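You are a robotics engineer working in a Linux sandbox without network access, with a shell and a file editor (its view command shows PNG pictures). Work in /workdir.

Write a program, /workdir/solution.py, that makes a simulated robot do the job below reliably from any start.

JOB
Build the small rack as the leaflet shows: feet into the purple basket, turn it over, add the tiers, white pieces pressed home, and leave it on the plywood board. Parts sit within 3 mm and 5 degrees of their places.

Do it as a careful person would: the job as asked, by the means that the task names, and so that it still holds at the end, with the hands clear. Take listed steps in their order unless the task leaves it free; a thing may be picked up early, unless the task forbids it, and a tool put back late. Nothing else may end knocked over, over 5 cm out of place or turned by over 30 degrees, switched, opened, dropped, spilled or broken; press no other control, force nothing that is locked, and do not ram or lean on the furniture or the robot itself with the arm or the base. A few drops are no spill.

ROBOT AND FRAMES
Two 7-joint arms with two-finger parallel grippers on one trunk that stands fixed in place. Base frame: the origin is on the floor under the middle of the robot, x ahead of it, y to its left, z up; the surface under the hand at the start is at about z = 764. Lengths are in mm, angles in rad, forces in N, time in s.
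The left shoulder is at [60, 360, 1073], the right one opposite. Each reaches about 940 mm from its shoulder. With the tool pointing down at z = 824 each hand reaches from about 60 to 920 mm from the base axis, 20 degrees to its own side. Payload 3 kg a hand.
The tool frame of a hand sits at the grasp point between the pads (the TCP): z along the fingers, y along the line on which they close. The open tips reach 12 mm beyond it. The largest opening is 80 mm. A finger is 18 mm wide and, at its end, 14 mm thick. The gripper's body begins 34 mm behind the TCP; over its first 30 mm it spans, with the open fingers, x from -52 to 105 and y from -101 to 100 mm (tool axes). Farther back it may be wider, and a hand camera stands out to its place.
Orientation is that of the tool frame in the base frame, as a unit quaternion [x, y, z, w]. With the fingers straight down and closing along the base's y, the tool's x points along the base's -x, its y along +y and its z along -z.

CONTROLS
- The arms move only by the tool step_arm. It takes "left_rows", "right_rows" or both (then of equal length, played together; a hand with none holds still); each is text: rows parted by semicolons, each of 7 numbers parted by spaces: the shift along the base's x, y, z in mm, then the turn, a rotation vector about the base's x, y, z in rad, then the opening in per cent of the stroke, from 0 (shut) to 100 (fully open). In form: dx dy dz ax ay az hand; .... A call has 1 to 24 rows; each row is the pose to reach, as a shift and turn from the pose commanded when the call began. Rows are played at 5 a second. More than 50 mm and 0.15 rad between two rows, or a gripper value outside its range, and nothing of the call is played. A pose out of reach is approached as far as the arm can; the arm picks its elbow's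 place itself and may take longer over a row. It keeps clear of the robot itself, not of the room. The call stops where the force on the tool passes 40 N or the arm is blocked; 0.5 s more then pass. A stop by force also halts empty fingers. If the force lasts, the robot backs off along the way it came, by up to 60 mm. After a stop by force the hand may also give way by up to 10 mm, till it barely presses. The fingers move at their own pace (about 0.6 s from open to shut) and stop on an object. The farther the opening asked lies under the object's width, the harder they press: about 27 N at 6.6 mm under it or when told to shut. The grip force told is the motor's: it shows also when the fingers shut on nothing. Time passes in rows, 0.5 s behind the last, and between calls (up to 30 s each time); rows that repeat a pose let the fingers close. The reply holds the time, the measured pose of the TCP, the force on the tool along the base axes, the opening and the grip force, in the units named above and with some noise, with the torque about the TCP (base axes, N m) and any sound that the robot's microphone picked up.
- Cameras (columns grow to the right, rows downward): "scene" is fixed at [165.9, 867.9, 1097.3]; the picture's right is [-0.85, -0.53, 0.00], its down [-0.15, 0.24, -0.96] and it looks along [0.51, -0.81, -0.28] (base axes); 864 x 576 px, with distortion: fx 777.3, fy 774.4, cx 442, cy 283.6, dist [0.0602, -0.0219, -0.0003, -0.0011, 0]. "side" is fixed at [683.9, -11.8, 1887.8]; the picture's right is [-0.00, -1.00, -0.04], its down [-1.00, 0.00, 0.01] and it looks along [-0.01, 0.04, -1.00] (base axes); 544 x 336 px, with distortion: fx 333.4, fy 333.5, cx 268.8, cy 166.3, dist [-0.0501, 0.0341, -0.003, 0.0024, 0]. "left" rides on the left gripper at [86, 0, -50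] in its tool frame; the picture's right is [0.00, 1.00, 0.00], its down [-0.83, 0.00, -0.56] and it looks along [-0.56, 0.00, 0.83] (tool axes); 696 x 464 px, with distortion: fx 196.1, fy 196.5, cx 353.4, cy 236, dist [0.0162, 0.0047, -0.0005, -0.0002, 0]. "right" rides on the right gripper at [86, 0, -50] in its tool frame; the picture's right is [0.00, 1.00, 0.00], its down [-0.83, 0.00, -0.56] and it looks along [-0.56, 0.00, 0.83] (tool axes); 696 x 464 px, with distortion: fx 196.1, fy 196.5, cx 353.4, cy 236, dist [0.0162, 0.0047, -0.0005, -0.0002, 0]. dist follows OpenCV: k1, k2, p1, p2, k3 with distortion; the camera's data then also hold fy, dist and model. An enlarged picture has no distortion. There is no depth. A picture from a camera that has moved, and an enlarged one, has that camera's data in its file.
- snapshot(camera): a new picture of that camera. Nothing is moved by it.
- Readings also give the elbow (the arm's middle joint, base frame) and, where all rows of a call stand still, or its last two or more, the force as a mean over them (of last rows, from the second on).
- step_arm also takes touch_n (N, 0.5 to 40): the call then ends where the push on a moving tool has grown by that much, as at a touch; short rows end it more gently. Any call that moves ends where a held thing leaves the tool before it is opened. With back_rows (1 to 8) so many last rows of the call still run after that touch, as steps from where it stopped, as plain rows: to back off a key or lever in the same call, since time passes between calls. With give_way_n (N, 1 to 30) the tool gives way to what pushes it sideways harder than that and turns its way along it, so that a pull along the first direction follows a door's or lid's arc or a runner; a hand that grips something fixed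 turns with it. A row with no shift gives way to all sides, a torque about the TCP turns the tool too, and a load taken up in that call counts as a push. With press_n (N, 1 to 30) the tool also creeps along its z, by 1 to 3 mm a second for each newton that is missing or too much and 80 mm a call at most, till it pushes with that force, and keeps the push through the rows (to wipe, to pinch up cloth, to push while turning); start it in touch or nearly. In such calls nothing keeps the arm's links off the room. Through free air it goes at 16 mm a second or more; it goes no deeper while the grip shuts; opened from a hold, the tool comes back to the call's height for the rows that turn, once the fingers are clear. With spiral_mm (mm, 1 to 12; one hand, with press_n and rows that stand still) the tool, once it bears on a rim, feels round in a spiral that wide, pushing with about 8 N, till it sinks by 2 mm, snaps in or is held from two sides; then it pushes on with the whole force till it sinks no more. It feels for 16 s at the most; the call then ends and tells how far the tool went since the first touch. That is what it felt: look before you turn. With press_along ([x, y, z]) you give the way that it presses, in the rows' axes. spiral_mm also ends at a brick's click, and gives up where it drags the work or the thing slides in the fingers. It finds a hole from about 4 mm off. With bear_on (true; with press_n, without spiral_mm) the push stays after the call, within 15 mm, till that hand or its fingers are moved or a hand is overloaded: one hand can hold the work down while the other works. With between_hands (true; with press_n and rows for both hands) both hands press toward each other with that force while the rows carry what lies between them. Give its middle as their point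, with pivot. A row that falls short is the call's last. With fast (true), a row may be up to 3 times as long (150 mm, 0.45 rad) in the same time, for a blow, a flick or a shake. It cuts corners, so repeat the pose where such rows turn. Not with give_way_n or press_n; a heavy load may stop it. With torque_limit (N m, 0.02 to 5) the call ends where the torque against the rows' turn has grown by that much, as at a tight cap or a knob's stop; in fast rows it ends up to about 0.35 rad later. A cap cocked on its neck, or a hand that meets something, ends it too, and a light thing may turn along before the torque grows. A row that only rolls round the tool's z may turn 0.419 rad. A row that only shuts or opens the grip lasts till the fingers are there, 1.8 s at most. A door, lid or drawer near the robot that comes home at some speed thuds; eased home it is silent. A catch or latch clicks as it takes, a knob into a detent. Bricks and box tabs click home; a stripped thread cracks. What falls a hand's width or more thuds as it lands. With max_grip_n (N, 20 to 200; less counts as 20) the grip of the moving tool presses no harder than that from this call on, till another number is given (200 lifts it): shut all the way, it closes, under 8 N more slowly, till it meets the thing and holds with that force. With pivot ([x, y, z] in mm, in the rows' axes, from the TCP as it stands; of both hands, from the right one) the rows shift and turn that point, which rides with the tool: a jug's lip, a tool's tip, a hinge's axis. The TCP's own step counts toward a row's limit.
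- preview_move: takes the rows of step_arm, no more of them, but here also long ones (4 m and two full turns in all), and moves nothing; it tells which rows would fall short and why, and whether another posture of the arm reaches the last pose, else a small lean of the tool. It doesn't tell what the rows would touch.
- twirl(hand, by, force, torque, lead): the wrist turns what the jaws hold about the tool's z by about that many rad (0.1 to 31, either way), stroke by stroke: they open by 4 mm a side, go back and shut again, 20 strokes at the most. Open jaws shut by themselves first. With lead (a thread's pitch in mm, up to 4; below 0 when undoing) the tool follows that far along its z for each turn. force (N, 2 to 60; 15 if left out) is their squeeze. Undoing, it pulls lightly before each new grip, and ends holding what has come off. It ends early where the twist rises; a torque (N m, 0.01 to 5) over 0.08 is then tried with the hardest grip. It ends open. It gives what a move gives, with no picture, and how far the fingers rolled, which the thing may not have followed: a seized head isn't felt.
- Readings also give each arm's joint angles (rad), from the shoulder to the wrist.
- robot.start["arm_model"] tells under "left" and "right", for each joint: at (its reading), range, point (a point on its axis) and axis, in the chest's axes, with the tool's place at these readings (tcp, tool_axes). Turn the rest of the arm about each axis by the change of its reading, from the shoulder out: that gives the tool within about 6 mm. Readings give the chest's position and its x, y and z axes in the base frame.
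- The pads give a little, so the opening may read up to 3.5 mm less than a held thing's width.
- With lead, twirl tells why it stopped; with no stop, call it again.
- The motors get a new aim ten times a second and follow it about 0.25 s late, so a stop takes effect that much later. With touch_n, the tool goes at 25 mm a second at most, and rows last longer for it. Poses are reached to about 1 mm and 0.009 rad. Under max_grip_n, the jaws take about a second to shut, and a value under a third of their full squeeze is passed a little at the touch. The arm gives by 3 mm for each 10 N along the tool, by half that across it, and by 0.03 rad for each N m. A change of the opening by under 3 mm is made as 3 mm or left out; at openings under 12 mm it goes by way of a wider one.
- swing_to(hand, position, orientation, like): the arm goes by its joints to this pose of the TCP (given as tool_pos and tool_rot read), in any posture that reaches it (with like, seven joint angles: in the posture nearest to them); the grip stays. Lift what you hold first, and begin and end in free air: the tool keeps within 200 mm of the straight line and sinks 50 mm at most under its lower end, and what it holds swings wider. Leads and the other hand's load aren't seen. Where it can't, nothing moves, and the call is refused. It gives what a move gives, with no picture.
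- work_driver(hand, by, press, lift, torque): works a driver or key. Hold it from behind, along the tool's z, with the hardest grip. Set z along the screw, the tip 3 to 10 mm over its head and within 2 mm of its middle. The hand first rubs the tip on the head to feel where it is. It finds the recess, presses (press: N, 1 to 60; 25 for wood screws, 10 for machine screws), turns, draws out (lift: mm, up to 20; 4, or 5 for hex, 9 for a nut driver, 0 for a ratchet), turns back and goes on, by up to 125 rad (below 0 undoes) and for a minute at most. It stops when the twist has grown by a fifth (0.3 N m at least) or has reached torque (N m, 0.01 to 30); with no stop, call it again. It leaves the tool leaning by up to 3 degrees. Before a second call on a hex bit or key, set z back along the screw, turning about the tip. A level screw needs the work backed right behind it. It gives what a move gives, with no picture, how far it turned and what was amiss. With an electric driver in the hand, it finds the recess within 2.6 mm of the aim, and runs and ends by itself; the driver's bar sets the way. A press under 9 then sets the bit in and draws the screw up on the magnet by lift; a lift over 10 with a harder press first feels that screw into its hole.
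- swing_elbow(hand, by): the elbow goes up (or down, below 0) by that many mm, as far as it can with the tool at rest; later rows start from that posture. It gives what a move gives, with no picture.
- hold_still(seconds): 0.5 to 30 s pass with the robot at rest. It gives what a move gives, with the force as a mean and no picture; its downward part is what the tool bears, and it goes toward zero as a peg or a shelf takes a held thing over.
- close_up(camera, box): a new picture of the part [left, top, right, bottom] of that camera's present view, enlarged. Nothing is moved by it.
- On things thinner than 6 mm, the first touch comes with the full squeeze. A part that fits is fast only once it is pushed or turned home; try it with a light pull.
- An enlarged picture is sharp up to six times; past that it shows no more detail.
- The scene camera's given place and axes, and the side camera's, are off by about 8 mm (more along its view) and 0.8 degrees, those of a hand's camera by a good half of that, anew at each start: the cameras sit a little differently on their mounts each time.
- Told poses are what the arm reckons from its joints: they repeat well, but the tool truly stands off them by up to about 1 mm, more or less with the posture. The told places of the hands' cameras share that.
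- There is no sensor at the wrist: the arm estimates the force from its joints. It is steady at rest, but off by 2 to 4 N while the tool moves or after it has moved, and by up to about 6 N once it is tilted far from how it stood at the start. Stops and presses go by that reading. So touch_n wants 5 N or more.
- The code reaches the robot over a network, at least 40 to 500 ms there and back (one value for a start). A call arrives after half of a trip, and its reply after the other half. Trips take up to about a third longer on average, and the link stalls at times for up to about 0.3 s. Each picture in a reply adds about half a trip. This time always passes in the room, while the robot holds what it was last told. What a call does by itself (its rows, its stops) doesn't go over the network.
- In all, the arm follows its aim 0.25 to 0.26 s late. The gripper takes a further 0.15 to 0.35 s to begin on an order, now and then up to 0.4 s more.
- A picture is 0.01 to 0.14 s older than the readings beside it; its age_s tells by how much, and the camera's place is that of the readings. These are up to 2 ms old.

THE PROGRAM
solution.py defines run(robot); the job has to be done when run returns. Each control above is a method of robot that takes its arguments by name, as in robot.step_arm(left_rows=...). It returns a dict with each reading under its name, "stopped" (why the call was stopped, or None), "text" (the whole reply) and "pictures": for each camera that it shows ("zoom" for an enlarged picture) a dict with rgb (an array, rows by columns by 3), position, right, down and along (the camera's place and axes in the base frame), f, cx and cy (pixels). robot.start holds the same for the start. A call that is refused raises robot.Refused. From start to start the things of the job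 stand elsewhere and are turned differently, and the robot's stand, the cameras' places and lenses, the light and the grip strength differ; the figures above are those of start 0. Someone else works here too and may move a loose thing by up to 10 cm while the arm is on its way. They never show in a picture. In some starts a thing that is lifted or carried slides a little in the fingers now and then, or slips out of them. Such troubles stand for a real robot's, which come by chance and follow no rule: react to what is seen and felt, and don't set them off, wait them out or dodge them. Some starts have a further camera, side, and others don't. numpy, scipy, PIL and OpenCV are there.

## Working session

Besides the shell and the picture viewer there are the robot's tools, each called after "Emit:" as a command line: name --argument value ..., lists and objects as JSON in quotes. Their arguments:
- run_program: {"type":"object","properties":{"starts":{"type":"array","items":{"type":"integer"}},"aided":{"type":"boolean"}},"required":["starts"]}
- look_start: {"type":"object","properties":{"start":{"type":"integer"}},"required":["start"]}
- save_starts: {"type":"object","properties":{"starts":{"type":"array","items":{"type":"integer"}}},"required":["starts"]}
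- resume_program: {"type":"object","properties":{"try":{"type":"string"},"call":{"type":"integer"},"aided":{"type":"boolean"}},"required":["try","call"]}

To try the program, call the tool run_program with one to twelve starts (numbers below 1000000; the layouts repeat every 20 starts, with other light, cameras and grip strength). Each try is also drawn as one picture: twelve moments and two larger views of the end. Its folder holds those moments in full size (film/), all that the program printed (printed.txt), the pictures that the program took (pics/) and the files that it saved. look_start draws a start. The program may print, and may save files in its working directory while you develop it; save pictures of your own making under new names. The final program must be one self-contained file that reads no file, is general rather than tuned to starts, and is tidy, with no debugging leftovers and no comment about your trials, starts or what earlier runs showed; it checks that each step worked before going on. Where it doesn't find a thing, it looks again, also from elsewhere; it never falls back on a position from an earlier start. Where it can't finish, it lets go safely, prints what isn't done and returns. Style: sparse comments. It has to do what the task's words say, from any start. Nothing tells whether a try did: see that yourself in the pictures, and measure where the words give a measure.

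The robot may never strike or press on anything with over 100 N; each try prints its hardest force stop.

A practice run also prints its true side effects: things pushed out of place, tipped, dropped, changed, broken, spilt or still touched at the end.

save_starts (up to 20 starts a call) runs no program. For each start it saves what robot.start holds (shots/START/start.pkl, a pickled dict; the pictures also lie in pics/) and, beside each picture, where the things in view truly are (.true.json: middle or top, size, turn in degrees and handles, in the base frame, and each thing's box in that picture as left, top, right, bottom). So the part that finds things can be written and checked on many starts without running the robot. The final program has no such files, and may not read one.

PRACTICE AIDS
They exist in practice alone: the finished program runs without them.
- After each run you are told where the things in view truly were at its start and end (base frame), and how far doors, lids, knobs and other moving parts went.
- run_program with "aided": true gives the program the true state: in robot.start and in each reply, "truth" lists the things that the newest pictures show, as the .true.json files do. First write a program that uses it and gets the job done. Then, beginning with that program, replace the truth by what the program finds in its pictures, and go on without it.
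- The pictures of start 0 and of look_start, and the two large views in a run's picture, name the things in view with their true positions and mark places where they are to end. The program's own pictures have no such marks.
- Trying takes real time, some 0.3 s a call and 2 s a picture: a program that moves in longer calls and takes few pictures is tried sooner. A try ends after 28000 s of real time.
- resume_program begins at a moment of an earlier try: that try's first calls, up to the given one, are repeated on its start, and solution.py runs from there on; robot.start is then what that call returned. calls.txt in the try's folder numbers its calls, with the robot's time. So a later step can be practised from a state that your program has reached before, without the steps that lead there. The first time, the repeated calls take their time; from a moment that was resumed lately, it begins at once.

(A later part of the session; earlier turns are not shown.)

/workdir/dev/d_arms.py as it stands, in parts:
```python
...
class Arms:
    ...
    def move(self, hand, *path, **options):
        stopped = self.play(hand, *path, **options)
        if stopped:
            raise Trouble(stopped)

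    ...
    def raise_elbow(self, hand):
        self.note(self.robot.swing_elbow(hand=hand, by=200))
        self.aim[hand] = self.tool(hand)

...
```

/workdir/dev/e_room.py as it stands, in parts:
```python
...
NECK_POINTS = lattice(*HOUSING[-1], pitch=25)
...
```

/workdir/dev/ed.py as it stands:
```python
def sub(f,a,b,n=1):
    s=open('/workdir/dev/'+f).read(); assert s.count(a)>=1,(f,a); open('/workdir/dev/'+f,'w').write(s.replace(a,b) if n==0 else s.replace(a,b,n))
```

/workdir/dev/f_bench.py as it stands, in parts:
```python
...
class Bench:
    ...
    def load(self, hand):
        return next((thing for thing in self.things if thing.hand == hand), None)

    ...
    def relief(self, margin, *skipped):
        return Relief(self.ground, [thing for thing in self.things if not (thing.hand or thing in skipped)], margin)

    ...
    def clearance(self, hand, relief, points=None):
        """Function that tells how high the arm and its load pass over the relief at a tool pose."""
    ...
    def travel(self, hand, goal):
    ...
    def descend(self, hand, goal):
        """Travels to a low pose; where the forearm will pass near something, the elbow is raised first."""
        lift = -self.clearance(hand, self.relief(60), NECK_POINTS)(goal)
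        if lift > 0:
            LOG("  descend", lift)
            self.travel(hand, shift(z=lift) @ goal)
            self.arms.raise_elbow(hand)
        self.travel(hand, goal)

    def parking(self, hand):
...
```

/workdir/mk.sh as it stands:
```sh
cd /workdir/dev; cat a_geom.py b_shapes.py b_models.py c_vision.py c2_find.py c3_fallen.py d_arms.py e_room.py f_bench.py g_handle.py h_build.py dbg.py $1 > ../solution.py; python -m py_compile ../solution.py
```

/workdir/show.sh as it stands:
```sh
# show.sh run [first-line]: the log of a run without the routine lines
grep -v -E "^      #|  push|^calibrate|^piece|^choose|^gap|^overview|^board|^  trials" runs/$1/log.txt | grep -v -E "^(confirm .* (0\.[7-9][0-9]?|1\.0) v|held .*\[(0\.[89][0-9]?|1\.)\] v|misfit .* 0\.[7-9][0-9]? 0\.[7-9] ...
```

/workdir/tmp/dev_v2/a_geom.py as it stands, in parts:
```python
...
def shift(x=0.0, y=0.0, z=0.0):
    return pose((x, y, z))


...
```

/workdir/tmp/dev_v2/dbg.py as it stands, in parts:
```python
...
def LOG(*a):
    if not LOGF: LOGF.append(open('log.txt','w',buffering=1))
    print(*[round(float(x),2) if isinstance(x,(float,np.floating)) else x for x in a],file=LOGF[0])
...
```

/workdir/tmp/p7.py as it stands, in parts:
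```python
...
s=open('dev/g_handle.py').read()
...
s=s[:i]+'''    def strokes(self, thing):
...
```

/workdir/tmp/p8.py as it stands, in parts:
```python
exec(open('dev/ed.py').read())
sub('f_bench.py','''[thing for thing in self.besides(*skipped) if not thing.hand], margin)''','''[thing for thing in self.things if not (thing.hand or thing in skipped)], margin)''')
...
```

```bash
cd /workdir; cat > tmp/p9.py <<'EOF'
exec(open('dev/ed.py').read())
sub('f_bench.py','''        lift = -self.clearance(hand, self.relief(60), NECK_POINTS)(goal)
        if lift > 0:
            LOG("  descend", lift)
            self.travel(hand, shift(z=lift) @ goal)
            self.arms.raise_elbow(hand)
        self.travel(hand, goal)
''','''        lift = max(0.0, -self.clearance(hand, self.relief(60), NECK_POINTS)(goal))
        self.travel(hand, shift(z=lift) @ goal)
        if lift:
            LOG("  descend", lift)
            self.arms.raise_elbow(hand)
            self.arms.move(hand, goal, step=10, touch_n=12)
''')
EOF
python tmp/p9.py; (cat dev/resume.py; echo "MOST_TROUBLES=5; RESUME=(13,'018_start13',77); LOST=()") > dev/x.py; sh mk.sh x.py; python - <<'EOF'
import pickle
for f in ('018_start13/v077_left',):
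    d=pickle.load(open('/workdir/runs/%s.pkl'%f,'rb')); print([(t[0],t[2],len(t[3]),t[4]) for t in d['things']])
EOF
```

```text
[('purple', None, 6, np.False_), ('blue', None, 1, np.False_), ('handle', None, 1, False), ('handle', None, 1, False), ('side', None, 1, True), ('side', None, 1, False)]
```

Emit:
resume_program --try "018_start13" --call 274 --aided true

```text
start 13: the program ran to its end; ended at 1130 s after 221 calls; force stops 0; side effects: none; picture: runs/023_start13/film.png
truly, at the start (base frame, mm): plywood board top [635.0, 110.0, 772.0], turned -90.0 degrees; purple basket middle [655.0, 110.0, 795.0], turned -90.0 degrees; small pink basket middle [547.0, 385.0, 795.0], turned -90.0 degrees; small blue basket middle [547.0, -165.0, 795.0], turned -90.0 degrees; small foot panel middle [715.0, 285.0, 801.0], turned -90.0 degrees; small foot panel middle [715.0, -65.0, 801.0], turned -90.0 degrees; small side panel middle [715.0, 405.0, 821.0], turned -90.0 degrees; small side panel middle [715.0, -185.0, 821.0], turned -90.0 degrees; small side panel middle [715.0, 465.0, 821.0], turned -90.0 degrees; small side panel middle [715.0, -245.0, 821.0], turned -90.0 degrees; arched handle middle [715.0, 345.0, 800.0], turned -90.0 degrees; arched handle middle [715.0, -125.0, 800.0], turned -90.0 degrees; rack parts board middle [635.0, 110.0, 774.0], turned -90.0 degrees
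truly, at the end (base frame, mm): plywood board top [635.0, 110.0, 772.0], turned -90.0 degrees; purple basket middle [542.0, 126.0, 821.0], turned -93.0 degrees; small pink basket middle [542.0, 127.0, 923.0], turned 87.0 degrees; small blue basket middle [618.0, -228.0, 804.0], turned 173.0 degrees; small foot panel middle [546.0, 211.0, 800.0], turned -93.0 degrees; small foot panel middle [536.0, 41.0, 800.0], turned -93.0 degrees; small side panel middle [547.0, 212.0, 983.0], turned -93.0 degrees; small side panel middle [537.0, 41.0, 881.0], turned -93.0 degrees; small side panel middle [547.0, 211.0, 881.0], turned -93.0 degrees; small side panel middle [537.0, 44.0, 984.0], turned -93.0 degrees; arched handle middle [696.0, -239.0, 854.0], turned 173.0 degrees; arched handle middle [527.0, -218.0, 836.0], turned 173.0 degrees
truly, parts that move: right tool box catch turns from 0 (shut) to 100 (open) degrees: 0 at the start, 0 to 0 on the way, 0 at the end
Trouble: the left hand holds nothing
Trouble: the side part is not where it was
Trouble: the right arm fell short
Trouble: the handle part did not go into its place
Trouble: the right arm fell short
Trouble: the right arm fell short
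Trouble: the right arm fell short
Not done, still to be fitted: handle
```

```bash
cd /workdir; r=$(ls runs | tail -1); sh show.sh $r 140 | head -60; grep -c leant runs/$r/log.txt
```

```text
resumed ['side', 'side', 'blue', 'handle', 'handle'] [('purple', False), ('blue', False), ('handle', False), ('handle', False), ('side', Tru
review purple [551.0 67.3 843.9 | -89.1 -0.0 -0.1] 0.81
review blue [547.5 -164.8 817.7 | 90.2 -0.2 -0.2] 0.93
sight side [584.9 164.6 857.1 | -5.3 -0.0 -169.7] 0.81 v001_left
sight side [585.8 177.8 784.1 | 174.6 -0.1 -9.9] 0.85 v005_left
PICK left side [637.2 166.1 878.0 | -95.3 -38.1 -0.2] [-52.0 -9.4 93.8 | -90.0 48.0 180.0] (9, 40.2, False) 18 106.94 716.2
TROUBLE the left hand holds nothing 
PICK left side [636.5 166.0 877.3 | -95.8 -38.7 -0.0] [-52.0 -9.4 93.8 | -90.0 48.0 180.0] (9, 40.2, False) 18 137.26 746.6
confirm side [585.8 176.9 782.6 | 172.7 -0.4 -10.2] 0.24 v010_left
TROUBLE the side part is not where it was 
review purple [551.2 67.0 843.5 | -89.1 -0.0 -0.2] 0.89
review blue [547.4 -165.6 817.2 | 90.2 -0.2 -0.3] 0.9
sight side [614.7 237.2 780.5 | 155.8 -0.2 -90.9] 0.91 v011_left
sight side [614.9 237.2 779.8 | 155.7 0.1 -90.3] 0.8 v015_left
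PICK left side [574.1 273.2 789.8 | 65.6 29.7 -0.2] [52.0 -10.0 -16.1 | -90.0 -60.0 0.0] (9, 33.0, False) 33 65.38 791.5
held side [0.5 -0.2 0.6 | -0.0 -0.6 0.3] [0.77 0.77 0.77 0.77] v020_left
HAND OVER left side [579.4 152.3 1006.1 | -146.6 -59.7 -117.4] [605.2 85.4 1076.4 | -177.3 26.8 134.4] [0.0 0.0 68.5 | 0.0 0.0 180.0] 813.5
SEAT right side [550.3 152.3 1014.2 | 1.1 0.4 0.2] 639.02 842.3
PICK right side [715.6 -244.8 852.6 | -0.2 0.1 -0.1] [0.0 0.0 68.5 | 180.0 0.0 180.0] (6, 0.0, True) 30 29.47 876.5
SEAT right side [553.5 -16.8 1014.8 | 0.6 0.1 -0.3] 535.22 894.0
PICK right blue [492.0 -165.8 808.9 | 90.2 -0.2 -9.3] [0.0 55.5 -8.0 | -180.0 0.0 -171.0] (16, 0.0, True) 40 23.88 927.2
SEAT right blue [497.5 66.3 1039.9 | 91.0 -0.2 -9.2] 524.56 945.6
PICK left handle [715.1 345.6 822.3 | 0.0 0.0 0.4] [0.0 0.0 39.0 | 180.0 0.0 180.0] (6, 0.0, True) 30 28.65 978.6
  descend 12.76
SEAT left handle [553.0 152.6 1086.0 | 1.3 0.5 0.3] 500.39 994.5
PICK right handle [729.0 -124.7 823.3 | -0.4 14.4 -0.7] [13.1 0.0 40.5 | 180.0 -14.0 180.0] (6, 19.6, True) 30 78.18 1022.0
  descend 23.22
SEAT right handle [569.1 -17.7 1088.8 | 0.9 13.9 -0.1] 616.01 1042.7
held handle [8.6 -0.8 -12.1 | 0.5 -12.0 -0.7] [0.74 0.85 0.85 0.85] v043_right
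TROUBLE the right arm fell short heard: snap
SEAT right handle [571.5 -17.1 1074.8 | 1.2 25.8 -0.4] 651.34 1052.4
  short right
held handle [-7.2 1.5 11.9 | -1.1 12.6 0.5] [0.74 0.74 0.79 0.82] v044_right
held handle [6.4 -0.5 -4.5 | 1.0 -13.0 -0.4] [0.72 0.76 0.77 0.79] v045_right
TROUBLE the handle part did not go into its place 
SEAT right handle [540.2 -17.7 1081.7 | -178.7 26.0 -1.0] 462.32 1073.0
  unwound right
  short right
TROUBLE the right arm fell short 
SEAT right handle [540.2 -17.7 1081.7 | -178.7 26.0 -1.0] 462.32 1087.6
  unwound right
  short right
TROUBLE the right arm fell short 
SET ASIDE handle [535.2 -233.3 783.6 | 87.9 3.6 -19.7]
  short right
SET ASIDE handle [535.4 -230.7 784.0 | -89.2 4.1 20.4]
  unwound right
set down row 6 (right hand): touch
0
```

```bash
cd /workdir; ls; ls dev; ls runs | tail -20; wc -l dev/*.py
```

```text
__pycache__
dev
dev_v1
final.py
mk.sh
mont.py
pics
runs
shots
show.sh
solution.py
start0
tmp
a_geom.py
b_models.py
b_shapes.py
c2_find.py
c3_fallen.py
c_vision.py
d_arms.py
dbg.py
dry.py
e_room.py
ed.py
f_bench.py
g_handle.py
h_build.py
inject.py
load.py
mock.py
old
resume.py
sheet.py
x.py
015_start24
015_start27
015_start30
015_start36
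016_start0
016_start1
016_start13
016_start2
017_start2
018_start1
018_start13
018_start21
018_start22
018_start30
018_start7
019_start1
020_start1
021_start1
022_start1
023_start13
   118 dev/a_geom.py
   176 dev/b_models.py
   103 dev/b_shapes.py
   131 dev/c2_find.py
   108 dev/c3_fallen.py
   240 dev/c_vision.py
   171 dev/d_arms.py
    41 dev/dbg.py
    40 dev/dry.py
    77 dev/e_room.py
     2 dev/ed.py
   329 dev/f_bench.py
   295 dev/g_handle.py
   254 dev/h_build.py
    31 dev/inject.py
    26 dev/load.py
    19 dev/mock.py
    25 dev/resume.py
     7 dev/sheet.py
    26 dev/x.py
  2219 total
```

```bash
cd /workdir; cat mk.sh final.py; ls runs/023_start13 | head -30; cat runs/023_start13/log.txt | tail -30; tail -60 runs/023_start13/printed.txt
```

```text
cd /workdir/dev; cat a_geom.py b_shapes.py b_models.py c_vision.py c2_find.py c3_fallen.py d_arms.py e_room.py f_bench.py g_handle.py h_build.py dbg.py $1 > ../solution.py; python -m py_compile ../solution.py
import re
parts="a_geom b_shapes b_models c_vision c2_find c3_fallen d_arms e_room f_bench g_handle h_build".split()
text="".join(open("dev/%s.py"%p).read() for p in parts)
lines=[l for l in text.split("\n") if not re.match(r"\s*(LOG|DRAW|TRACE|STATE)\(",l)]
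out="\n".join(lines).rstrip()+"\n"
open("solution.py","w").write(out)
compile(out,"solution.py","exec")
print(len(lines),"lines")
for i,l in enumerate(lines):
    if len(l)>120: print("long",i+1,len(l),l.strip()[:70])
    if re.search(r"LOG|DRAW|TRACE|STATE|truth|open\(|pickle",l): print("left",i+1,l)
calls.txt
film
film.png
log.txt
pics
printed.txt
solution.py
v001_left.pkl
v002_left.pkl
v003_left.pkl
v003_left_sight.jpg
v004_left.pkl
v005_left.pkl
v006_left.pkl
v007_left.pkl
v007_left_sight.jpg
v008_left.pkl
v009_left.pkl
v009_left_side.jpg
v010_left.pkl
v010_left_side.jpg
v011_left.pkl
v012_left.pkl
v013_left.pkl
v013_left_sight.jpg
v014_left.pkl
v015_left.pkl
v016_left.pkl
v017_left.pkl
v017_left_sight.jpg
SEAT right handle [540.2 -17.7 1081.7 | -178.7 26.0 -1.0] 462.32 1073.0
  unwound right
      #198 t1075 r p[ 556.  -17. 1139.] e[0.2 0.3 0.2] a[ 0.2 -0.2 -0.1] F[3. 2. 1.] gap5.4 st582 w[ 0. 73. 35.] q[32.  7.  2. 99. -0. 73. 35.] 
      #199 t1078 r p[ 549.  -18. 1134.] e[ 0.4 -0.1  0.1] a[ 0.1 -0.2  0.3] F[ 2.  3. -0.] gap5.4 st510 w[  7.  49. 110.] q[ 32.  -2.   2. 117.   7.  49. 111.] 
      #200 t1083 r p[ 545.  -17. 1130.] e[4.8 0.9 3.5] a[-11.5  -0.7  48.2] F[1. 2. 1.] gap5.4 st481 w[ -5.  39. 168.] q[-71. -84.  65. 117.  87.  91. 118.] EXTRA ['right hand out of reach, approached as far as the arm can: row 7 (row 7: joint 7 at its end (1 is at the shoulder); short by 1.0 mm and 0.175 rad)']
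  short right
      #202 t1085 r p[ 545.  -17. 1130.] e[4.7 0.6 3.8] a[-11.5  -0.7  48.2] F[1. 2. 1.] gap5.4 st481 w[ -5.  39. 168.] q[-71. -84.  65. 117.  87.  91. 118.] EXTRA ['right hand out of reach, approached as far as the arm can: row 1 (row 1: joint 7 at its end (1 is at the shoulder); short by 1.0 mm and 0.122 rad)']
TROUBLE the right arm fell short 
SEAT right handle [540.2 -17.7 1081.7 | -178.7 26.0 -1.0] 462.32 1087.6
  unwound right
      #204 t1092 r p[ 543.  -18. 1139.] e[ 0.3 -0.1 -0.2] a[-0.  -0.2 -0.6] F[1. 1. 1.] gap5.4 st572 w[-0. 73. 36.] q[-80. -69.  71.  96.  66. 105.  -3.] 
      #205 t1096 r p[ 542.  -18. 1133.] e[ 0.2  0.  -0.5] a[ 0.2 -0.  -0. ] F[1. 2. 2.] gap5.4 st505 w[  7.  49. 111.] q[-74. -76.  66. 112.  83.  98.  73.] 
      #206 t1098 r p[ 540.  -18. 1130.] e[0.1 0.2 3.2] a[-11.   -0.5  48.2] F[ 3.  1. -2.] gap5.4 st477 w[ -5.  39. 168.] q[-70. -84.  64. 118.  87.  91. 118.] EXTRA ['right hand out of reach, approached as far as the arm can: row 7 (row 7: joint 7 at its end (1 is at the shoulder); short by 1.0 mm and 0.175 rad)']
  short right
      #208 t1100 r p[ 541.  -18. 1130.] e[ 0.7 -0.2  3. ] a[-11.   -0.5  48.2] F[ 0.  2. -1.] gap5.4 st477 w[ -5.  39. 167.] q[-69. -82.  65. 118.  86.  89. 119.] EXTRA ['right hand out of reach, approached as far as the arm can: row 1 (row 1: joint 7 at its end (1 is at the shoulder); short by 0.0 mm and 0.122 rad)']
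TROUBLE the right arm fell short 
SET ASIDE handle [535.2 -233.3 783.6 | 87.9 3.6 -19.7]
      #210 t1103 r p[ 541.  -18. 1130.] e[ 16.6 197.6 210.8] a[-31.6  22.8 137.1] F[ 0.  2. -1.] gap5.4 st477 w[ -5.  39. 167.] q[-69. -82.  65. 118.  86.  89. 119.] EXTRA ['right hand out of reach, approached as far as the arm can: row 1 (row 1: joint 7 at its end (1 is at the shoulder); short by 12.0 mm and 0.14 rad)']
  short right
      #212 t1106 r p[ 541.  -18. 1130.] e[ 16.6 197.6 210.8] a[-31.6  22.8 137.1] F[ 0.  2. -1.] gap5.4 st477 w[ -5.  39. 167.] q[-69. -82.  65. 118.  86.  89. 119.] EXTRA ['right hand out of reach, approached as far as the arm can: row 1 (row 1: joint 7 at its end (1 is at the shoulder); short by 12.0 mm and 0.14 rad)']
SET ASIDE handle [535.4 -230.7 784.0 | -89.2 4.1 20.4]
  unwound right
      #214 t1112 r p[ 533. -134. 1037.] e[ 0.4 -0.8  1.4] a[ 1.1  0.2 -0.1] F[0. 1. 5.] gap10.5 st467 w[ 1. 56. 24.] q[-75. -70.  76. 120.  66.  92. -18.] 
      #215 t1116 r p[ 524. -249.  865.] e[-0.  -0.1  0.7] a[-0.2  0.3 -0.4] F[-0.  2.  1.] gap5.4 st325 w[60. 33. 39.] q[-86. -63.  96. 147. 113.  79.  25.] EXTRA ['heard: thud']
      #216 t1118 r p[ 524. -248.  857.] e[-0.2  0.1 22. ] a[ 0.   0.  -0.4] F[0. 2. 3.] gap5.4 st326 w[61. 33. 39.] q[-87. -63.  97. 147. 114.  78.  24.] EXTRA ["stopped in row 6 (right hand): the force on the tool changed by as much as was asked; the commanded pose now lies on the row's line, as far along as the tool got"]
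set down stopped in row 6 (right hand): the force on the tool changed by as much as was asked; the commanded pose now lies on the row's line, as far along as the tool got [535.3 -230.6 826.0 | -89.6 4.1 20.4]
      #217 t1120 r p[ 524. -248.  857.] e[ 0.  -0.1  0. ] a[0. 0. 0.] F[0. 2. 2.] gap19.5 st326 w[61. 33. 39.] q[-87. -63.  97. 147. 114.  78.  24.] 
      #218 t1121 r p[ 511. -269.  890.] e[ 0.1 -0.1 -0.4] a[0. 0. 0.] F[2. 3. 0.] gap19.5 st307 w[60. 35. 37.] q[-84. -61.  90. 150. 108.  80.  24.] 
      #219 t1124 r p[ 460. -320. 1116.] e[ 0.1 -0.4  0.3] a[ 0.  -0.1  0.1] F[1. 2. 0.] gap19.5 st370 w[25. 64. 30.] q[-77. -61.  52. 139.  63. 101.   6.] 
      #220 t1127 r p[ 380. -396. 1172.] e[0.3 0.1 0.1] a[-0.1  0.1  0.2] F[ 2.  3. -1.] gap19.5 st386 w[-0. 81. -6.] q[-69. -63.  39. 140.  35.  96. -45.] 
Trouble: the left hand holds nothing
Trouble: the side part is not where it was
Trouble: the right arm fell short
Trouble: the handle part did not go into its place
Trouble: the right arm fell short
Trouble: the right arm fell short
Trouble: the right arm fell short
Not done, still to be fitted: handle
```

```bash
cd /workdir; cp -r dev tmp/dev_v3; cat dev/a_geom.py dev/b_shapes.py dev/b_models.py
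```

```text
"""Builds the three-tier rack: parts are found by fitting their edges to the hand cameras' pictures."""

from collections import namedtuple
from functools import cache, cached_property
from itertools import product
from operator import itemgetter

import cv2
import numpy as np
from scipy.ndimage import gaussian_filter
from scipy.optimize import least_squares, linear_sum_assignment
from scipy.spatial import ConvexHull, cKDTree
from scipy.spatial.transform import Rotation

# ---------------------------------------------------------------- poses

EX, EY, EZ = np.eye(3)
first = itemgetter(0)


def pose(p=(0, 0, 0), R=None):
    T = np.eye(4)
    T[:3, 3] = p
    if R is not None:
        T[:3, :3] = R
    return T


def shift(x=0.0, y=0.0, z=0.0):
    return pose((x, y, z))


def turn(axis, degrees):
    i, j = {"x": (1, 2), "y": (2, 0), "z": (0, 1)}[axis]
    T, angle = np.eye(4), np.radians(degrees)
    T[i, i], T[i, j], T[j, i], T[j, j] = np.cos(angle), -np.sin(angle), np.sin(angle), np.cos(angle)
    return T


DOWN, HALF_TURN = turn("y", 180), turn("z", 180)


def attitude(yaw=0.0, tilt=0.0, roll=0.0):
    """The tool pointing down, tilted forward, rolled sideways and turned about the vertical."""
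    return turn("z", yaw) @ turn("x", roll) @ turn("y", -tilt) @ DOWN


def inv(T):
    return pose(-T[:3, :3].T @ T[:3, 3], T[:3, :3].T)


def apply(T, points):
    return np.asarray(points, float) @ T[:3, :3].T + T[:3, 3]


def rotvec(T):
    return Rotation.from_matrix(T[:3, :3]).as_rotvec()


def twist(v):
    return pose(v[:3], Rotation.from_rotvec(v[3:]).as_matrix())


def untwist(T):
    return np.r_[T[:3, 3], rotvec(T)]


def unit(v):
    return v / np.maximum(np.linalg.norm(v, axis=-1, keepdims=True), 1e-9)


def heading(T):
    return np.degrees(np.arctan2(T[1, 0], T[0, 0]))


def lean(T):
    return np.degrees(np.arccos(np.clip(T[2, 2], -1, 1)))


def is_level(T, degrees):
    return abs(lean(T) - 90) > 90 - degrees


def levelled(T):
    return pose(T[:3, 3]) @ turn("z", heading(T)) @ turn("x", 180 * (T[2, 2] < 0))


def apart(A, B):
    cosine = ((A[:3, :3] * B[:3, :3]).sum() - 1) / 2
    return np.linalg.norm(A[:3, 3] - B[:3, 3]), np.degrees(np.arccos(np.clip(cosine, -1, 1)))


def alike(A, B, distance, angle):
    """Whether two poses of a part differ by less than this, a half turn aside."""
    return any(np.less(apart(T, B), (distance, angle)).all() for T in (A, A @ HALF_TURN))


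def blend(A, B, share):
    R = Rotation.from_rotvec(share * rotvec(B @ inv(A))).as_matrix() @ A[:3, :3]
    return pose(A[:3, 3] + share * (B[:3, 3] - A[:3, 3]), R)


def subdivide(start, path, step, swing):
    rows = []
    for A, B in zip([start] + path, path):
        distance, angle = apart(A, B)
        count = max(1, int(np.ceil(distance / step)), int(np.ceil(angle / swing)))
        rows += [blend(A, B, (k + 1) / count) for k in range(count)]
    return rows


def lattice(*spans, pitch=20.0):
    axes = [np.linspace(low, high, int(np.ceil((high - low) / pitch)) + 1) for low, high in spans]
    return np.stack(np.meshgrid(*axes), -1).reshape(-1, 3)


def box(length, width, T=np.eye(4)):
    return apply(T, [(i * length / 2, j * width / 2, 0) for i in (-1, 1) for j in (-1, 1)])


# ---------------------------------------------------------------- the parts' shapes


def faces(corners):
    return np.unique(ConvexHull(corners).equations.round(5), axis=0)


def within(planes, points, skin=0.0):
    return (points @ planes[:, :3].T + planes[:, 3]).max(1) < skin


class Shape:
    """Edges to look for, the convex solids that may hide them, and the ways to grip them."""

    def __init__(self, colour=None):
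        self.colour = colour
        self.points, self.tangents = np.zeros((0, 3)), np.zeros((0, 3))
        self.rods, self.solids, self.hulls, self.windows, self.grips = [], [], [], [], []
        self.cavity = None

    def add(self, points, tangents):
        self.points = np.vstack([self.points, points])
        self.tangents = np.vstack([self.tangents, unit(np.broadcast_to(tangents, points.shape))])

    def line(self, a, b, count):
        a, b = np.array(a, float), np.array(b, float)
        self.add(a + np.outer((np.arange(count) + 0.5) / count, b - a), b - a)

    def outline(self, corners, counts):
        for a, b, count in zip(corners, np.roll(corners, -1, 0), counts):
            self.line(a, b, count)

    def oval(self, centre, u, v, count, span=(0, 360)):
        a = np.radians(span[0] + (np.arange(count) + 0.5) / count * (span[1] - span[0]))
        c, s = np.cos(a)[:, None], np.sin(a)[:, None]
        self.add(np.array(centre) + c * u + s * v, c * v - s * u)

    def ring(self, x, y, z, r, count=16):
        self.oval((x, y, z), r * EX, r * EY, count)

    def solid(self, corners):
        corners = np.array(corners, float)
        self.solids.append(faces(corners))
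        self.hulls.append(corners[ConvexHull(corners).vertices])

    def block(self, xs, ys, zs):
        self.solid(list(product(xs, ys, zs)))

    def rod(self, x, y, z0, z1, r, count):
        a = np.arange(12) * np.pi / 6
        self.solid([(x + r * np.cos(t), y + r * np.sin(t), z) for t in a for z in (z0, z1)])
        self.rods.append((x, y, z0, z1, r, count))

    def grip(self, point, closing, approach, depth, width, cost, tilts=(0,), seats=False):
        """Grips on one spot, both ways round and tilted about the line on which the fingers close."""
        frame = pose(point, np.array([np.cross(closing, approach), closing, approach]).T)
        for yaw, tilt in product((0, 180), tilts):
            T = frame @ turn("z", yaw) @ turn("y", -tilt) @ shift(z=depth - 0.1 * abs(tilt))
            self.grips.append(Grip(T, width, cost + 0.6 * abs(tilt), seats))

    def edges(self, eye):
        """Edge points and their directions for an eye at this place."""
        points, tangents = [self.points], [self.tangents]
        for x, y, z0, z1, r, count in self.rods:
            towards = np.arctan2(eye[1] - y, eye[0] - x)
            half = np.arccos(min(1.0, r / max(np.hypot(eye[0] - x, eye[1] - y), 1e-6)))
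            z = z0 + (np.arange(count) + 0.5) / count * (z1 - z0)
            for a in (towards - half, towards + half):
                points.append(np.c_[np.full(count, x + r * np.cos(a)), np.full(count, y + r * np.sin(a)), z])
                tangents.append(np.tile(EZ, (count, 1)))
        return np.vstack(points), np.vstack(tangents)

    @cached_property
    def cavity_faces(self):
        return faces(self.cavity)

    def solid_only(self, flags, points, skin):
        return flags if self.cavity is None else flags & ~within(self.cavity_faces, points, -skin)

    def contains(self, points, skin=0.0):
        return self.solid_only(np.any([within(planes, points, skin) for planes in self.solids], 0), points, skin)

    def hides(self, eye, points, skin=0.25):
        """Which points lie behind or inside this shape, seen from the eye."""
        hidden = np.zeros(len(points), bool)
        rays = points - eye
        for planes in self.solids:
            start = planes[:, :3] @ eye + planes[:, 3] + skin
            slope = rays @ planes[:, :3].T
            t = -start / np.where(np.abs(slope) < 1e-9, 1e-9, slope)
            enter = np.where(slope < 0, t, 0).max(1)
            leave = np.where(slope >= 0, t, 1).min(1)
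            hidden |= np.maximum(enter, 0) < np.minimum(leave, 1)
        return self.solid_only(hidden, points, 1.0)

    @cached_property
    def cloud(self):
        """Points spread through the shape."""
        corners = np.vstack(self.hulls)
        points = lattice(*zip(corners.min(0), corners.max(0)), pitch=3)
        return np.vstack([points[self.contains(points, 0.5)], corners, self.points])


Grip = namedtuple("Grip", "T width cost seats")

COLOURS = ("purple", "pink", "blue")
SOCKET_X, SOCKET_Y = 85.0, 52.0
BOSS, TUB, PEG = 27.0, 46.0, 11.0
POST = {"foot": 45.0, "side": 75.0, "handle": 22.0}
RAIL = {"foot": 34.0, "side": 72.0, "handle": 44.0}
RAIL_GRIP_DEPTH = {"foot": 0.0, "side": 3.5, "handle": 5.0}


def octagon(a, b, cut, z):
    return np.array([(a, b - cut, z), (a - cut, b, z), (cut - a, b, z), (-a, b - cut, z),
                     (-a, cut - b, z), (cut - a, -b, z), (a - cut, -b, z), (a, cut - b, z)], float)


def basket_shape(colour):
    """Origin in the middle of the rim's top, x along the basket, z out of it."""
    s = Shape(colour)
    for i in (-1, 1):
        for j in (-1, 1):
            x, y = i * SOCKET_X, j * SOCKET_Y
            s.rod(x, y, -BOSS, 0, 9.35, 5)
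            s.ring(x, y, 0, 6.6)
            s.ring(x, y, -BOSS, 5.65, 12)
            s.ring(x, y, 0.3 - BOSS, 9.3)
            outward = np.degrees(np.arctan2(j, i))
            s.oval((x, y, -0.4), 9.35 * EX, 9.35 * EY, 8, (outward - 70, outward + 70))
        for z in (-1.6, -10.0):
            s.line((-76, 61.55 * i, z), (76, 61.55 * i, z), 22)
            s.line((94.55 * i, -43, z), (94.55 * i, 43, z), 14)
    mouth, floor = octagon(77.9, 53.9, 16.8, 0), octagon(72.2, 48.05, 14.5, -TUB)
    s.outline(mouth, [3, 18, 3, 12] * 2)
    s.outline(floor, [3, 18, 3, 12] * 2)
    s.solid(np.vstack([octagon(80, 56, 17, -0.01), floor]))
    s.solid(np.vstack([octagon(94.5, 61.5, 8, -1.6), octagon(94.5, 61.5, 8, -10), octagon(91.5, 58.5, 8, 0)]))
    s.cavity = np.vstack([mouth + 2 * EZ, octagon(70.2, 46, 14, 2 - TUB)])
    add_basket_grips(s)
    return s


def add_basket_grips(s):
    cosine, sine = np.cos(np.radians(9)), np.sin(np.radians(9))
    for out, along, rim, floor, width, cost in ((EY, EX, 55.5, 48, 16, 0), (EX, EY, 84, 76, 26, 25)):
        for way in (out, -out):
            for offset in (0, -30, 30) if cost == 0 else (0,):
                s.grip(rim * way + offset * along - 8 * EZ, cosine * way - sine * EZ, -sine * way - cosine * EZ, 0,
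                       width, cost + 0.5 * abs(offset), (-20, 0, 20), seats=True)
            s.grip(floor * way - TUB / 2 * EZ, EZ, -way, 0, TUB, 20, (-20, 0, 20))
    for i, j in product((-1, 1), repeat=2):
        s.grip((i * SOCKET_X, j * SOCKET_Y, -BOSS), unit(i * EX - j * EY), EZ, 2, 19, 25)


def piece_shape(kind):
    """Origin midway between the shoulders of the lower pegs, x along the piece, z up its posts."""
    s = Shape("white")
    post, rail = POST[kind], RAIL[kind]
    add_piece_grips(s, kind)
    for x in (-SOCKET_Y, SOCKET_Y):
        s.rod(x, 0, 0, post, 7.55, int(post / 5))
        s.ring(x, 0, 0.6, 7.55)
        s.ring(x, 0, post - 0.6, 7.55)
        s.rod(x, 0, -7, 0, 4.4, 3)
        s.ring(x, 0, 0.2 - PEG, 2.9, 8)
        if kind == "side":
            s.rod(x, 0, post, post + 7, 4.4, 3)
            s.ring(x, 0, post + PEG - 0.2, 2.9, 8)
    if kind == "handle":
        arch = [(51.2 * np.cos(a), 17.2 + 26.8 * np.sin(a)) for a in np.linspace(0, np.pi, 13)]
        s.solid([(x, y, z) for x, z in arch + [(-45, 3.9), (45, 3.9)] for y in (-3.05, 3.05)])
        s.windows = [(0, 22, 12), (-16, 21, 9), (16, 21, 9)]
        for y in (-3.05, 3.05):
            s.oval((0, y, 17.2), 51.2 * EX, 26.8 * EZ, 24, (18, 162))
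            s.oval((0, y, 15.7), 29.4 * EX, 16.2 * EZ, 12, (20, 160))
            s.line((-43, y, 3.9), (43, y, 3.9), 16)
            s.line((-24, y, 15.1), (24, y, 15.1), 8)
        return s
    s.block((-45, 45), (-1.25, 1.25), (3.3, rail))
    s.block((-45, 45), (-3, 3), (rail - (7 if kind == "side" else 4), rail))
    s.block((-45, 45), (-3, 3), (3.3, 5.8))
    s.windows = [(x, 18.1, 10.4) for x in (-29, 0, 29)]
    if kind == "side":
        s.windows = [(0, 36.1, 24.8)] + [(x, z, 7.4) for x in (-35, 35) for z in (19, 53)]
    for j in (-1, 1):
        s.line((-43, 3 * j, rail), (43, 3 * j, rail), 16)
        s.line((-43, 3 * j, 3.3), (43, 3 * j, 3.3), 16)
        for x, z, r in s.windows:
            s.oval((x, 1.25 * j, z), r * EX, r * EZ, 4 * int(r / 4.9))
    return s


def add_piece_grips(s, kind):
    post, rail, depth = POST[kind], RAIL[kind], RAIL_GRIP_DEPTH[kind]
    for x in (0, -14, 14):
        s.grip((x, 0, rail), EY, -EZ, depth, 6, 0.8 * abs(x), (-28, -14, 0, 7, 14, 21, 28, 40), seats=True)
        s.grip((1.5 * x, 0, 3.3), EY, EZ, 2, 6, 10, (-25, 0, 25))
    for face in (EY, -EY):
        for x in (0, -14, 14) if kind == "handle" else (0, -28, 28):
            s.grip((x, 0, (rail + 3.3) / 2), EZ, face, -8.5, rail - 3.3, 0, (-42, -30, -15, 0, 15, 28))
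    stubs = [(-10.3, -1, 9)] + {"foot": [(post, 1, 15)], "side": [(post + 10.3, 1, 9)], "handle": []}[kind]
    for x in (-SOCKET_Y, SOCKET_Y):
        s.grip((x, 0, post / 2), EY, -np.sign(x) * EX, 0, 15, 15, (-40, -20, 0, 20, 40))
        for face in (EY, -EY) if kind != "handle" else ():
            s.grip((x, 0, 18), EX, face, -15.2, 15, 50)
        for z, outward, width in stubs:
            for face in (EY, -EY):
                s.grip((x, 0, z), EX, face, -8.5, width, 15, (-42, -30, -15, 0, 15, 28))
            s.grip((x, 0, z - 9 * outward), EX, -outward * EZ, -12, width, 20, (-30, -15, 0, 15, 30))


def hand_shape(gap):
    s = Shape()
    for j in (-1, 1):
        inner = j * max(gap / 2 - 0.3, 0)
        s.block((-10.5, 10.5), (inner, inner + j * 15.5), (-14, 13.5))
        s.solid([(x, inner + j * y, z) for x in (-12, 12) for y, z in ((1, -10), (16, -6), (1, -36), (30, -36))])
    s.block((-33, 33), (-103, 103), (-130, -33))
    return s


SHAPES = {**{colour: basket_shape(colour) for colour in COLOURS}, **{kind: piece_shape(kind) for kind in POST}}


class Body:
    """Rigid group of shapes; its pose is in the base frame, or in the tool frame of the hand that holds it."""

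    def __init__(self, name, T, members=None):
        self.name, self.T = name, T
        self.members = members or [(SHAPES[name], np.eye(4))]
        self.hand = self.grip = self.step = None
        self.lost = self.fallen = self.jammed = False

    def world(self, tools=None):
        return self.T if self.hand is None else tools[self.hand] @ self.T

    def hides(self, view, points):
        T, hidden = self.world(view.tools), np.zeros(len(points), bool)
        for shape, place in self.members:
            back = inv(T @ place)
            hidden |= shape.hides(apply(back, view.eye), apply(back, points))
        return hidden

    def contains(self, points):
        return np.any([shape.contains(apply(inv(self.T @ place), points)) for shape, place in self.members], 0)

    def edges(self, view):
        """Edge points for this view, their directions and their colours."""
        T, parts = self.world(view.tools), []
        for shape, place in self.members:
            points, tangents = shape.edges(apply(inv(T @ place), view.eye))
            parts.append((apply(place, points), tangents @ place[:3, :3].T, [shape.colour] * len(points)))
        return [np.concatenate(column) for column in zip(*parts)]

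    def hulls(self, tools=None, colour=None):
        T = self.world(tools)
        return [apply(T @ place, hull) for shape, place in self.members for hull in shape.hulls
                if colour in (None, shape.colour)]

    def corners(self, tools=None):
        return np.vstack(self.hulls(tools))

    def bounds(self):
        """Lowest and highest corner of the body's box, in its own frame."""
        corners = np.vstack([apply(place, hull) for shape, place in self.members for hull in shape.hulls])
        return np.array([corners.min(0), corners.max(0)])

    def middle(self, tools=None):
        return apply(self.world(tools), self.bounds().mean(0))

    def cloud(self):
        return np.vstack([apply(self.T @ place, shape.cloud) for shape, place in self.members])

    def grips(self):
        return [grip._replace(T=place @ grip.T, seats=grip.seats and k == 0)
                for k, (shape, place) in enumerate(self.members) for grip in shape.grips]
```

```bash
cd /workdir; cat dev/d_arms.py dev/e_room.py
```

```text
# ---------------------------------------------------------------- arms and cameras

HANDS = ("left", "right")
SIDE = {"left": 1, "right": -1}
OTHER = {"left": "right", "right": "left"}
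UPPER_ARM, FOREARM, WRIST_OFFSET, WRIST_BULGE, TOOL_LENGTH, REACH = 326.0, 393.0, 88.0, 65.0, 207.0, 703.0
PLAIN_POSTURE, CONTORTED = [0.0, -0.7, 0.0, 2.3, 0.0, 1.4, 0.0], 1.2
SHORT = "fell short"


class Trouble(Exception):
    pass


class Arms:
    def __init__(self, robot):
        self.robot = robot
        self.now = dict(robot.start)
        self.aim = self.tools()
        self.opening = {hand: self.gap(hand) for hand in HANDS}
        self.gripping = set()
        self.heard = ""
        chest = np.array(self.now["chest position"])
        self.shoulder = {hand: chest + robot.start["arm_model"][hand]["point"][0] for hand in HANDS}
        self.lenses = {name: Lens(picture, self.tool(name) if name in HANDS else None)
                       for name, picture in robot.start["pictures"].items()}

    def tool(self, hand):
        return pose(self.now[hand + "_tool_pos"], Rotation.from_quat(self.now[hand + "_tool_rot"]).as_matrix())

    def tools(self):
        return {hand: self.tool(hand) for hand in HANDS}

    def gap(self, hand):
        return self.now[hand + "_finger_gap"]

    def force(self, hand):
        return np.array(self.now[hand + "_contact_force"])

    def wrist(self, hand, T):
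        hub = T[:3, 3] - TOOL_LENGTH * T[:3, 2]
        back = self.shoulder[hand] - hub
        return hub + WRIST_OFFSET * unit(back - (back @ T[:3, 2]) * T[:3, 2])

    def stretch(self, hand, T):
        return np.linalg.norm(self.wrist(hand, T) - self.shoulder[hand])

    def forearm(self, hand, T):
        """Where wrist and elbow are for this tool pose, with the elbow up."""
        wrist = self.wrist(hand, T)
        span = min(np.linalg.norm(self.shoulder[hand] - wrist), UPPER_ARM + FOREARM - 1)
        along = unit(self.shoulder[hand] - wrist)
        ahead = (span ** 2 + FOREARM ** 2 - UPPER_ARM ** 2) / (2 * span)
        return wrist, wrist + ahead * along + np.sqrt(max(FOREARM ** 2 - ahead ** 2, 0)) * unit(EZ - along[2] * along)

    def limb(self, hand, T):
        """Points along the forearm's core, which at the wrist bulges toward the other arm."""
        hub, elbow = T[:3, 3] - TOOL_LENGTH * T[:3, 2], self.forearm(hand, T)[1]
        axis = unit(np.cross(T[:3, 2], elbow - hub))
        wrist = hub + WRIST_OFFSET * np.cross(axis, T[:3, 2])
        return np.linspace([wrist, wrist - SIDE[hand] * WRIST_BULGE * axis], elbow, 8).reshape(-1, 3)

    def wrist_angles(self, hand, T):
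        """Rough roll, bend and twist of the wrist at this tool pose, in degrees."""
        wrist, elbow = self.forearm(hand, T)
        away = wrist - self.shoulder[hand]
        pitch = min(np.degrees(np.arcsin(np.clip((elbow[2] - wrist[2]) / FOREARM, -1, 1))) + 12, 50)
        R = turn("y", -90 - pitch) @ turn("z", -np.degrees(np.arctan2(away[1], away[0]))) @ T
        return np.degrees([np.arctan2(R[1, 2], R[0, 2]), np.arccos(np.clip(R[2, 2], -1, 1)),
                           -SIDE[hand] * np.arctan2(R[2, 1], -R[2, 0])])

    def strain(self, hand, T):
        """How awkward this tool pose is for the arm; infinite where it can't be taken."""
        stretch, (roll, bend, twisted) = self.stretch(hand, T), self.wrist_angles(hand, T)
        if not (230 < stretch < REACH and abs(roll) < 130 and bend < 150 and -165 < twisted < 105):
            return np.inf
        return (stretch / 20 + max(0.0, stretch - 660) ** 2 / 50 + max(0.0, 340 - stretch) ** 2 / 400
                + (twisted / 30) ** 2 + (roll / 45) ** 2 + max(0.0, 25 - bend) / 2)

    def note(self, reply):
        self.now.update({key: value for key, value in reply.items() if key != "pictures"})
        self.heard += " ".join(line for line in reply["text"].split("\n") if line.startswith("heard"))
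        return reply

    def row(self, hand, T):
        offset = np.r_[T[:3, 3] - self.aim[hand][:3, 3], rotvec(T @ inv(self.aim[hand]))]
        return "%.2f %.2f %.2f %.5f %.5f %.5f %.1f" % (*offset, np.clip(self.opening[hand] / 0.8, 0, 100))

    def play(self, hand, *path, step=45.0, swing=8.0, rest=1, pushing=False, **options):
        """Moves the hand along the path; returns why the move was stopped, or None."""
        rows = subdivide(self.aim[hand], list(path), step, swing) + [path[-1]] * rest
        size = int(np.ceil(len(rows) / np.ceil(len(rows) / 21)))
        for k in range(0, len(rows), size):
            text = ";".join(self.row(hand, T) for T in rows[k:k + size])
            stopped = self.note(self.robot.step_arm(**{hand + "_rows": text}, **options))["stopped"]
            self.aim[hand] = rows[k:k + size][-1]
            TRACE(self, hand)
            if not (stopped or pushing or np.less(apart(self.aim[hand], self.tool(hand)), (4, 2)).all()):
                stopped = "the %s arm %s" % (hand, SHORT)
            if stopped:
                self.aim[hand] = self.tool(hand)
            self.check_grips()
            if stopped:
                return stopped
        return None

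    def move(self, hand, *path, **options):
        stopped = self.play(hand, *path, **options)
        if stopped:
            raise Trouble(stopped)

    def check_grips(self):
        for hand in HANDS:
            if hand in self.gripping and self.gap(hand) < 1.5:
                self.gripping.remove(hand)
                raise Trouble("the %s hand holds nothing" % hand)

    def pause(self):
        """Waits for things to settle, and notes which hands still hold something."""
        self.note(self.robot.hold_still(seconds=1.5))
        self.aim = self.tools()
        self.gripping = {hand for hand in self.gripping if self.gap(hand) > 1.5}

    def jaws(self, hand, opening):
        self.gripping.discard(hand)
        self.opening[hand] = opening
        self.play(hand, self.aim[hand], pushing=True, rest=2)

    def grip(self, hand):
        self.jaws(hand, 0)
        self.gripping.add(hand)
        self.check_grips()

    def raise_elbow(self, hand):
        self.note(self.robot.swing_elbow(hand=hand, by=200))
        self.aim[hand] = self.tool(hand)

    def contortion(self, hand):
        """How far the two joints that turn the upper arm have wandered from their middle."""
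        return np.abs(self.now[hand + "_joint angles"][:3:2]).max()

    def relax(self, hand):
        """Brings the arm into its plain posture, with the tool where it is."""
        place = {"position": list(self.now[hand + "_tool_pos"]), "orientation": list(self.now[hand + "_tool_rot"])}
        self.note(self.robot.swing_to(hand=hand, like=PLAIN_POSTURE, **place))
        self.aim[hand] = self.tool(hand)

    def view_of(self, camera, picture):
        return View(picture, self.lenses[camera], self.tools(), {hand: self.gap(hand) for hand in HANDS})

    def snapshot(self, camera):
        return self.view_of(camera, self.robot.snapshot(camera=camera)["pictures"][camera])

    def close_up(self, hand, points, most=4.0):
        """An enlarged picture that takes in these points, as far as the hand's camera sees them."""
        lens = self.lenses[hand]
        uv = np.clip(pixels(lens.picture, apply(inv(self.tool(hand) @ lens.mount @ lens.fix), points)), 0, lens.size)
        part = 1.15 * ((uv.max(0) - uv.min(0)) / lens.size).max()
        if part > 0.9:
            return self.snapshot(hand)
        half = lens.size / 2 * max(part, 1 / most)
        middle = np.clip((uv.max(0) + uv.min(0)) / 2, half, lens.size - half)
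        frame = [round(float(v), 1) for v in np.r_[middle - half, middle + half]]
        return self.view_of(hand, self.robot.close_up(camera=hand, box=frame)["pictures"]["zoom"])

    def viewpoint(self, hand, target, distance, facing):
        """Tool pose of this attitude whose camera looks straight at the target."""
        camera = facing @ self.lenses[hand].mount
        return pose(np.asarray(target) - distance * camera[:3, 2] - camera[:3, 3]) @ facing


# ---------------------------------------------------------------- keeping clear

HEADROOM = 20.0
HOUSING = [((-32, 32), (-102, 102), (-110, -34)), ((-56, -32), (-20, 20), (-85, -46)),
           ((74, 113), (-20, 20), (-84, -49)), ((32, 74), (-6, 6), (-98, -70)), ((-50, 50), (-50, 50), (-270, -110))]
HOUSING_POINTS = np.vstack([lattice(*spans, pitch=22) for spans in HOUSING])
NECK_POINTS = lattice(*HOUSING[-1], pitch=25)
ARM_GIRTH = 80 * unit(lattice((-1, 1), (-1, 1), (-1, 0), pitch=0.5))


def finger_boxes(opening):
    return [((-half, half), sorted((j * opening / 2, j * (opening / 2 + thick))), zs)
            for j in (-1, 1) for half, thick, zs in ((9, 14, (-10, 12)), (10, 21, (-22, -10)), (11, 28, (-34, -22)))]


def hand_points(opening):
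    return np.vstack([HOUSING_POINTS] + [lattice(*spans, pitch=10) for spans in finger_boxes(opening)])


def in_the_way(points, opening, finger_margin, housing_margin):
    """Whether the hand meets any of these points, given in its frame, as it comes in along its fingers."""
    x, y, z = points[(points[:, 2] < 12 + finger_margin) & (np.abs(points[:, :2]).max(1) < 125)].T
    for boxes, margin in ((finger_boxes(opening), finger_margin), (HOUSING, housing_margin)):
        for xs, ys, zs in boxes:
            if ((x > xs[0] - margin) & (x < xs[1] + margin) & (y > ys[0] - margin) & (y < ys[1] + margin)
                    & (z < zs[1] + margin)).any():
                return True
    return False


def roof(need):
    """The lowest concave curve over these values, and the indices of its corners."""
    hull = [0]
    for k in range(1, len(need)):
        while len(hull) > 1 and ((need[hull[-1]] - need[hull[-2]]) * (k - hull[-2])
                                 <= (need[k] - need[hull[-2]]) * (hull[-1] - hull[-2])):
            hull.pop()
        hull.append(k)
    return np.interp(np.arange(len(need)), hull, need[hull]), hull


class Relief:
    """Heights of what stands on the table."""

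    chart = Chart((600, 0), (600, 1100), 4.0)

    def __init__(self, ground, bodies, margin):
        heights = np.zeros(self.chart.shape, np.float32)
        for hull in sorted((h for body in bodies for h in body.hulls()), key=lambda h: h[:, 2].max()):
            self.chart.fill(heights, hull, float(hull[:, 2].max()))
        size = 2 * int(np.ceil(margin / self.chart.cell)) + 1
        self.heights = cv2.dilate(np.maximum(heights, np.float32(ground)),
                                  cv2.getStructuringElement(cv2.MORPH_ELLIPSE, (size, size)))

    def clearance(self, points):
        cells = np.clip(np.round(self.chart.cells(points)), 0, np.subtract(self.chart.shape[::-1], 1)).astype(int)
        return (points[:, 2] - self.heights[cells[:, 1], cells[:, 0]]).min()

    @classmethod
    def ground(cls, board, pieces=()):
        """The board with the pieces' stands; it rises behind and beside the board, where other things may be."""
        outside, stands = np.ones(cls.chart.shape, np.uint8), np.zeros(cls.chart.shape, np.float32)
        framed = np.add(BOARD, 30)
        cls.chart.fill(outside, np.vstack([box(*framed, board), box(*framed, shift(x=-800) @ board)]), 0)
        for piece in pieces:
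            cls.chart.fill(stands, box(142, 44, piece.T), piece.T[2, 3])
        slope = np.minimum(1.4 * cls.chart.cell * cv2.distanceTransform(outside, cv2.DIST_L2, 3), 280)
        return np.maximum(board[2, 3] + slope, cv2.morphologyEx(stands, cv2.MORPH_CLOSE, np.ones((9, 9), np.uint8)))


def route(start, goal, clearance):
    """Waypoints that go up and over whatever lies between, to the goal or to a place straight above it."""
    poses = [start] + subdivide(start, [goal], 12.0, 4.0)
    lift, corners = roof(np.array([max(0.0, HEADROOM - clearance(T)) for T in poses]))
    return [shift(z=lift[k]) @ poses[k] for k in corners[0 if lift[0] else 1:]]
```

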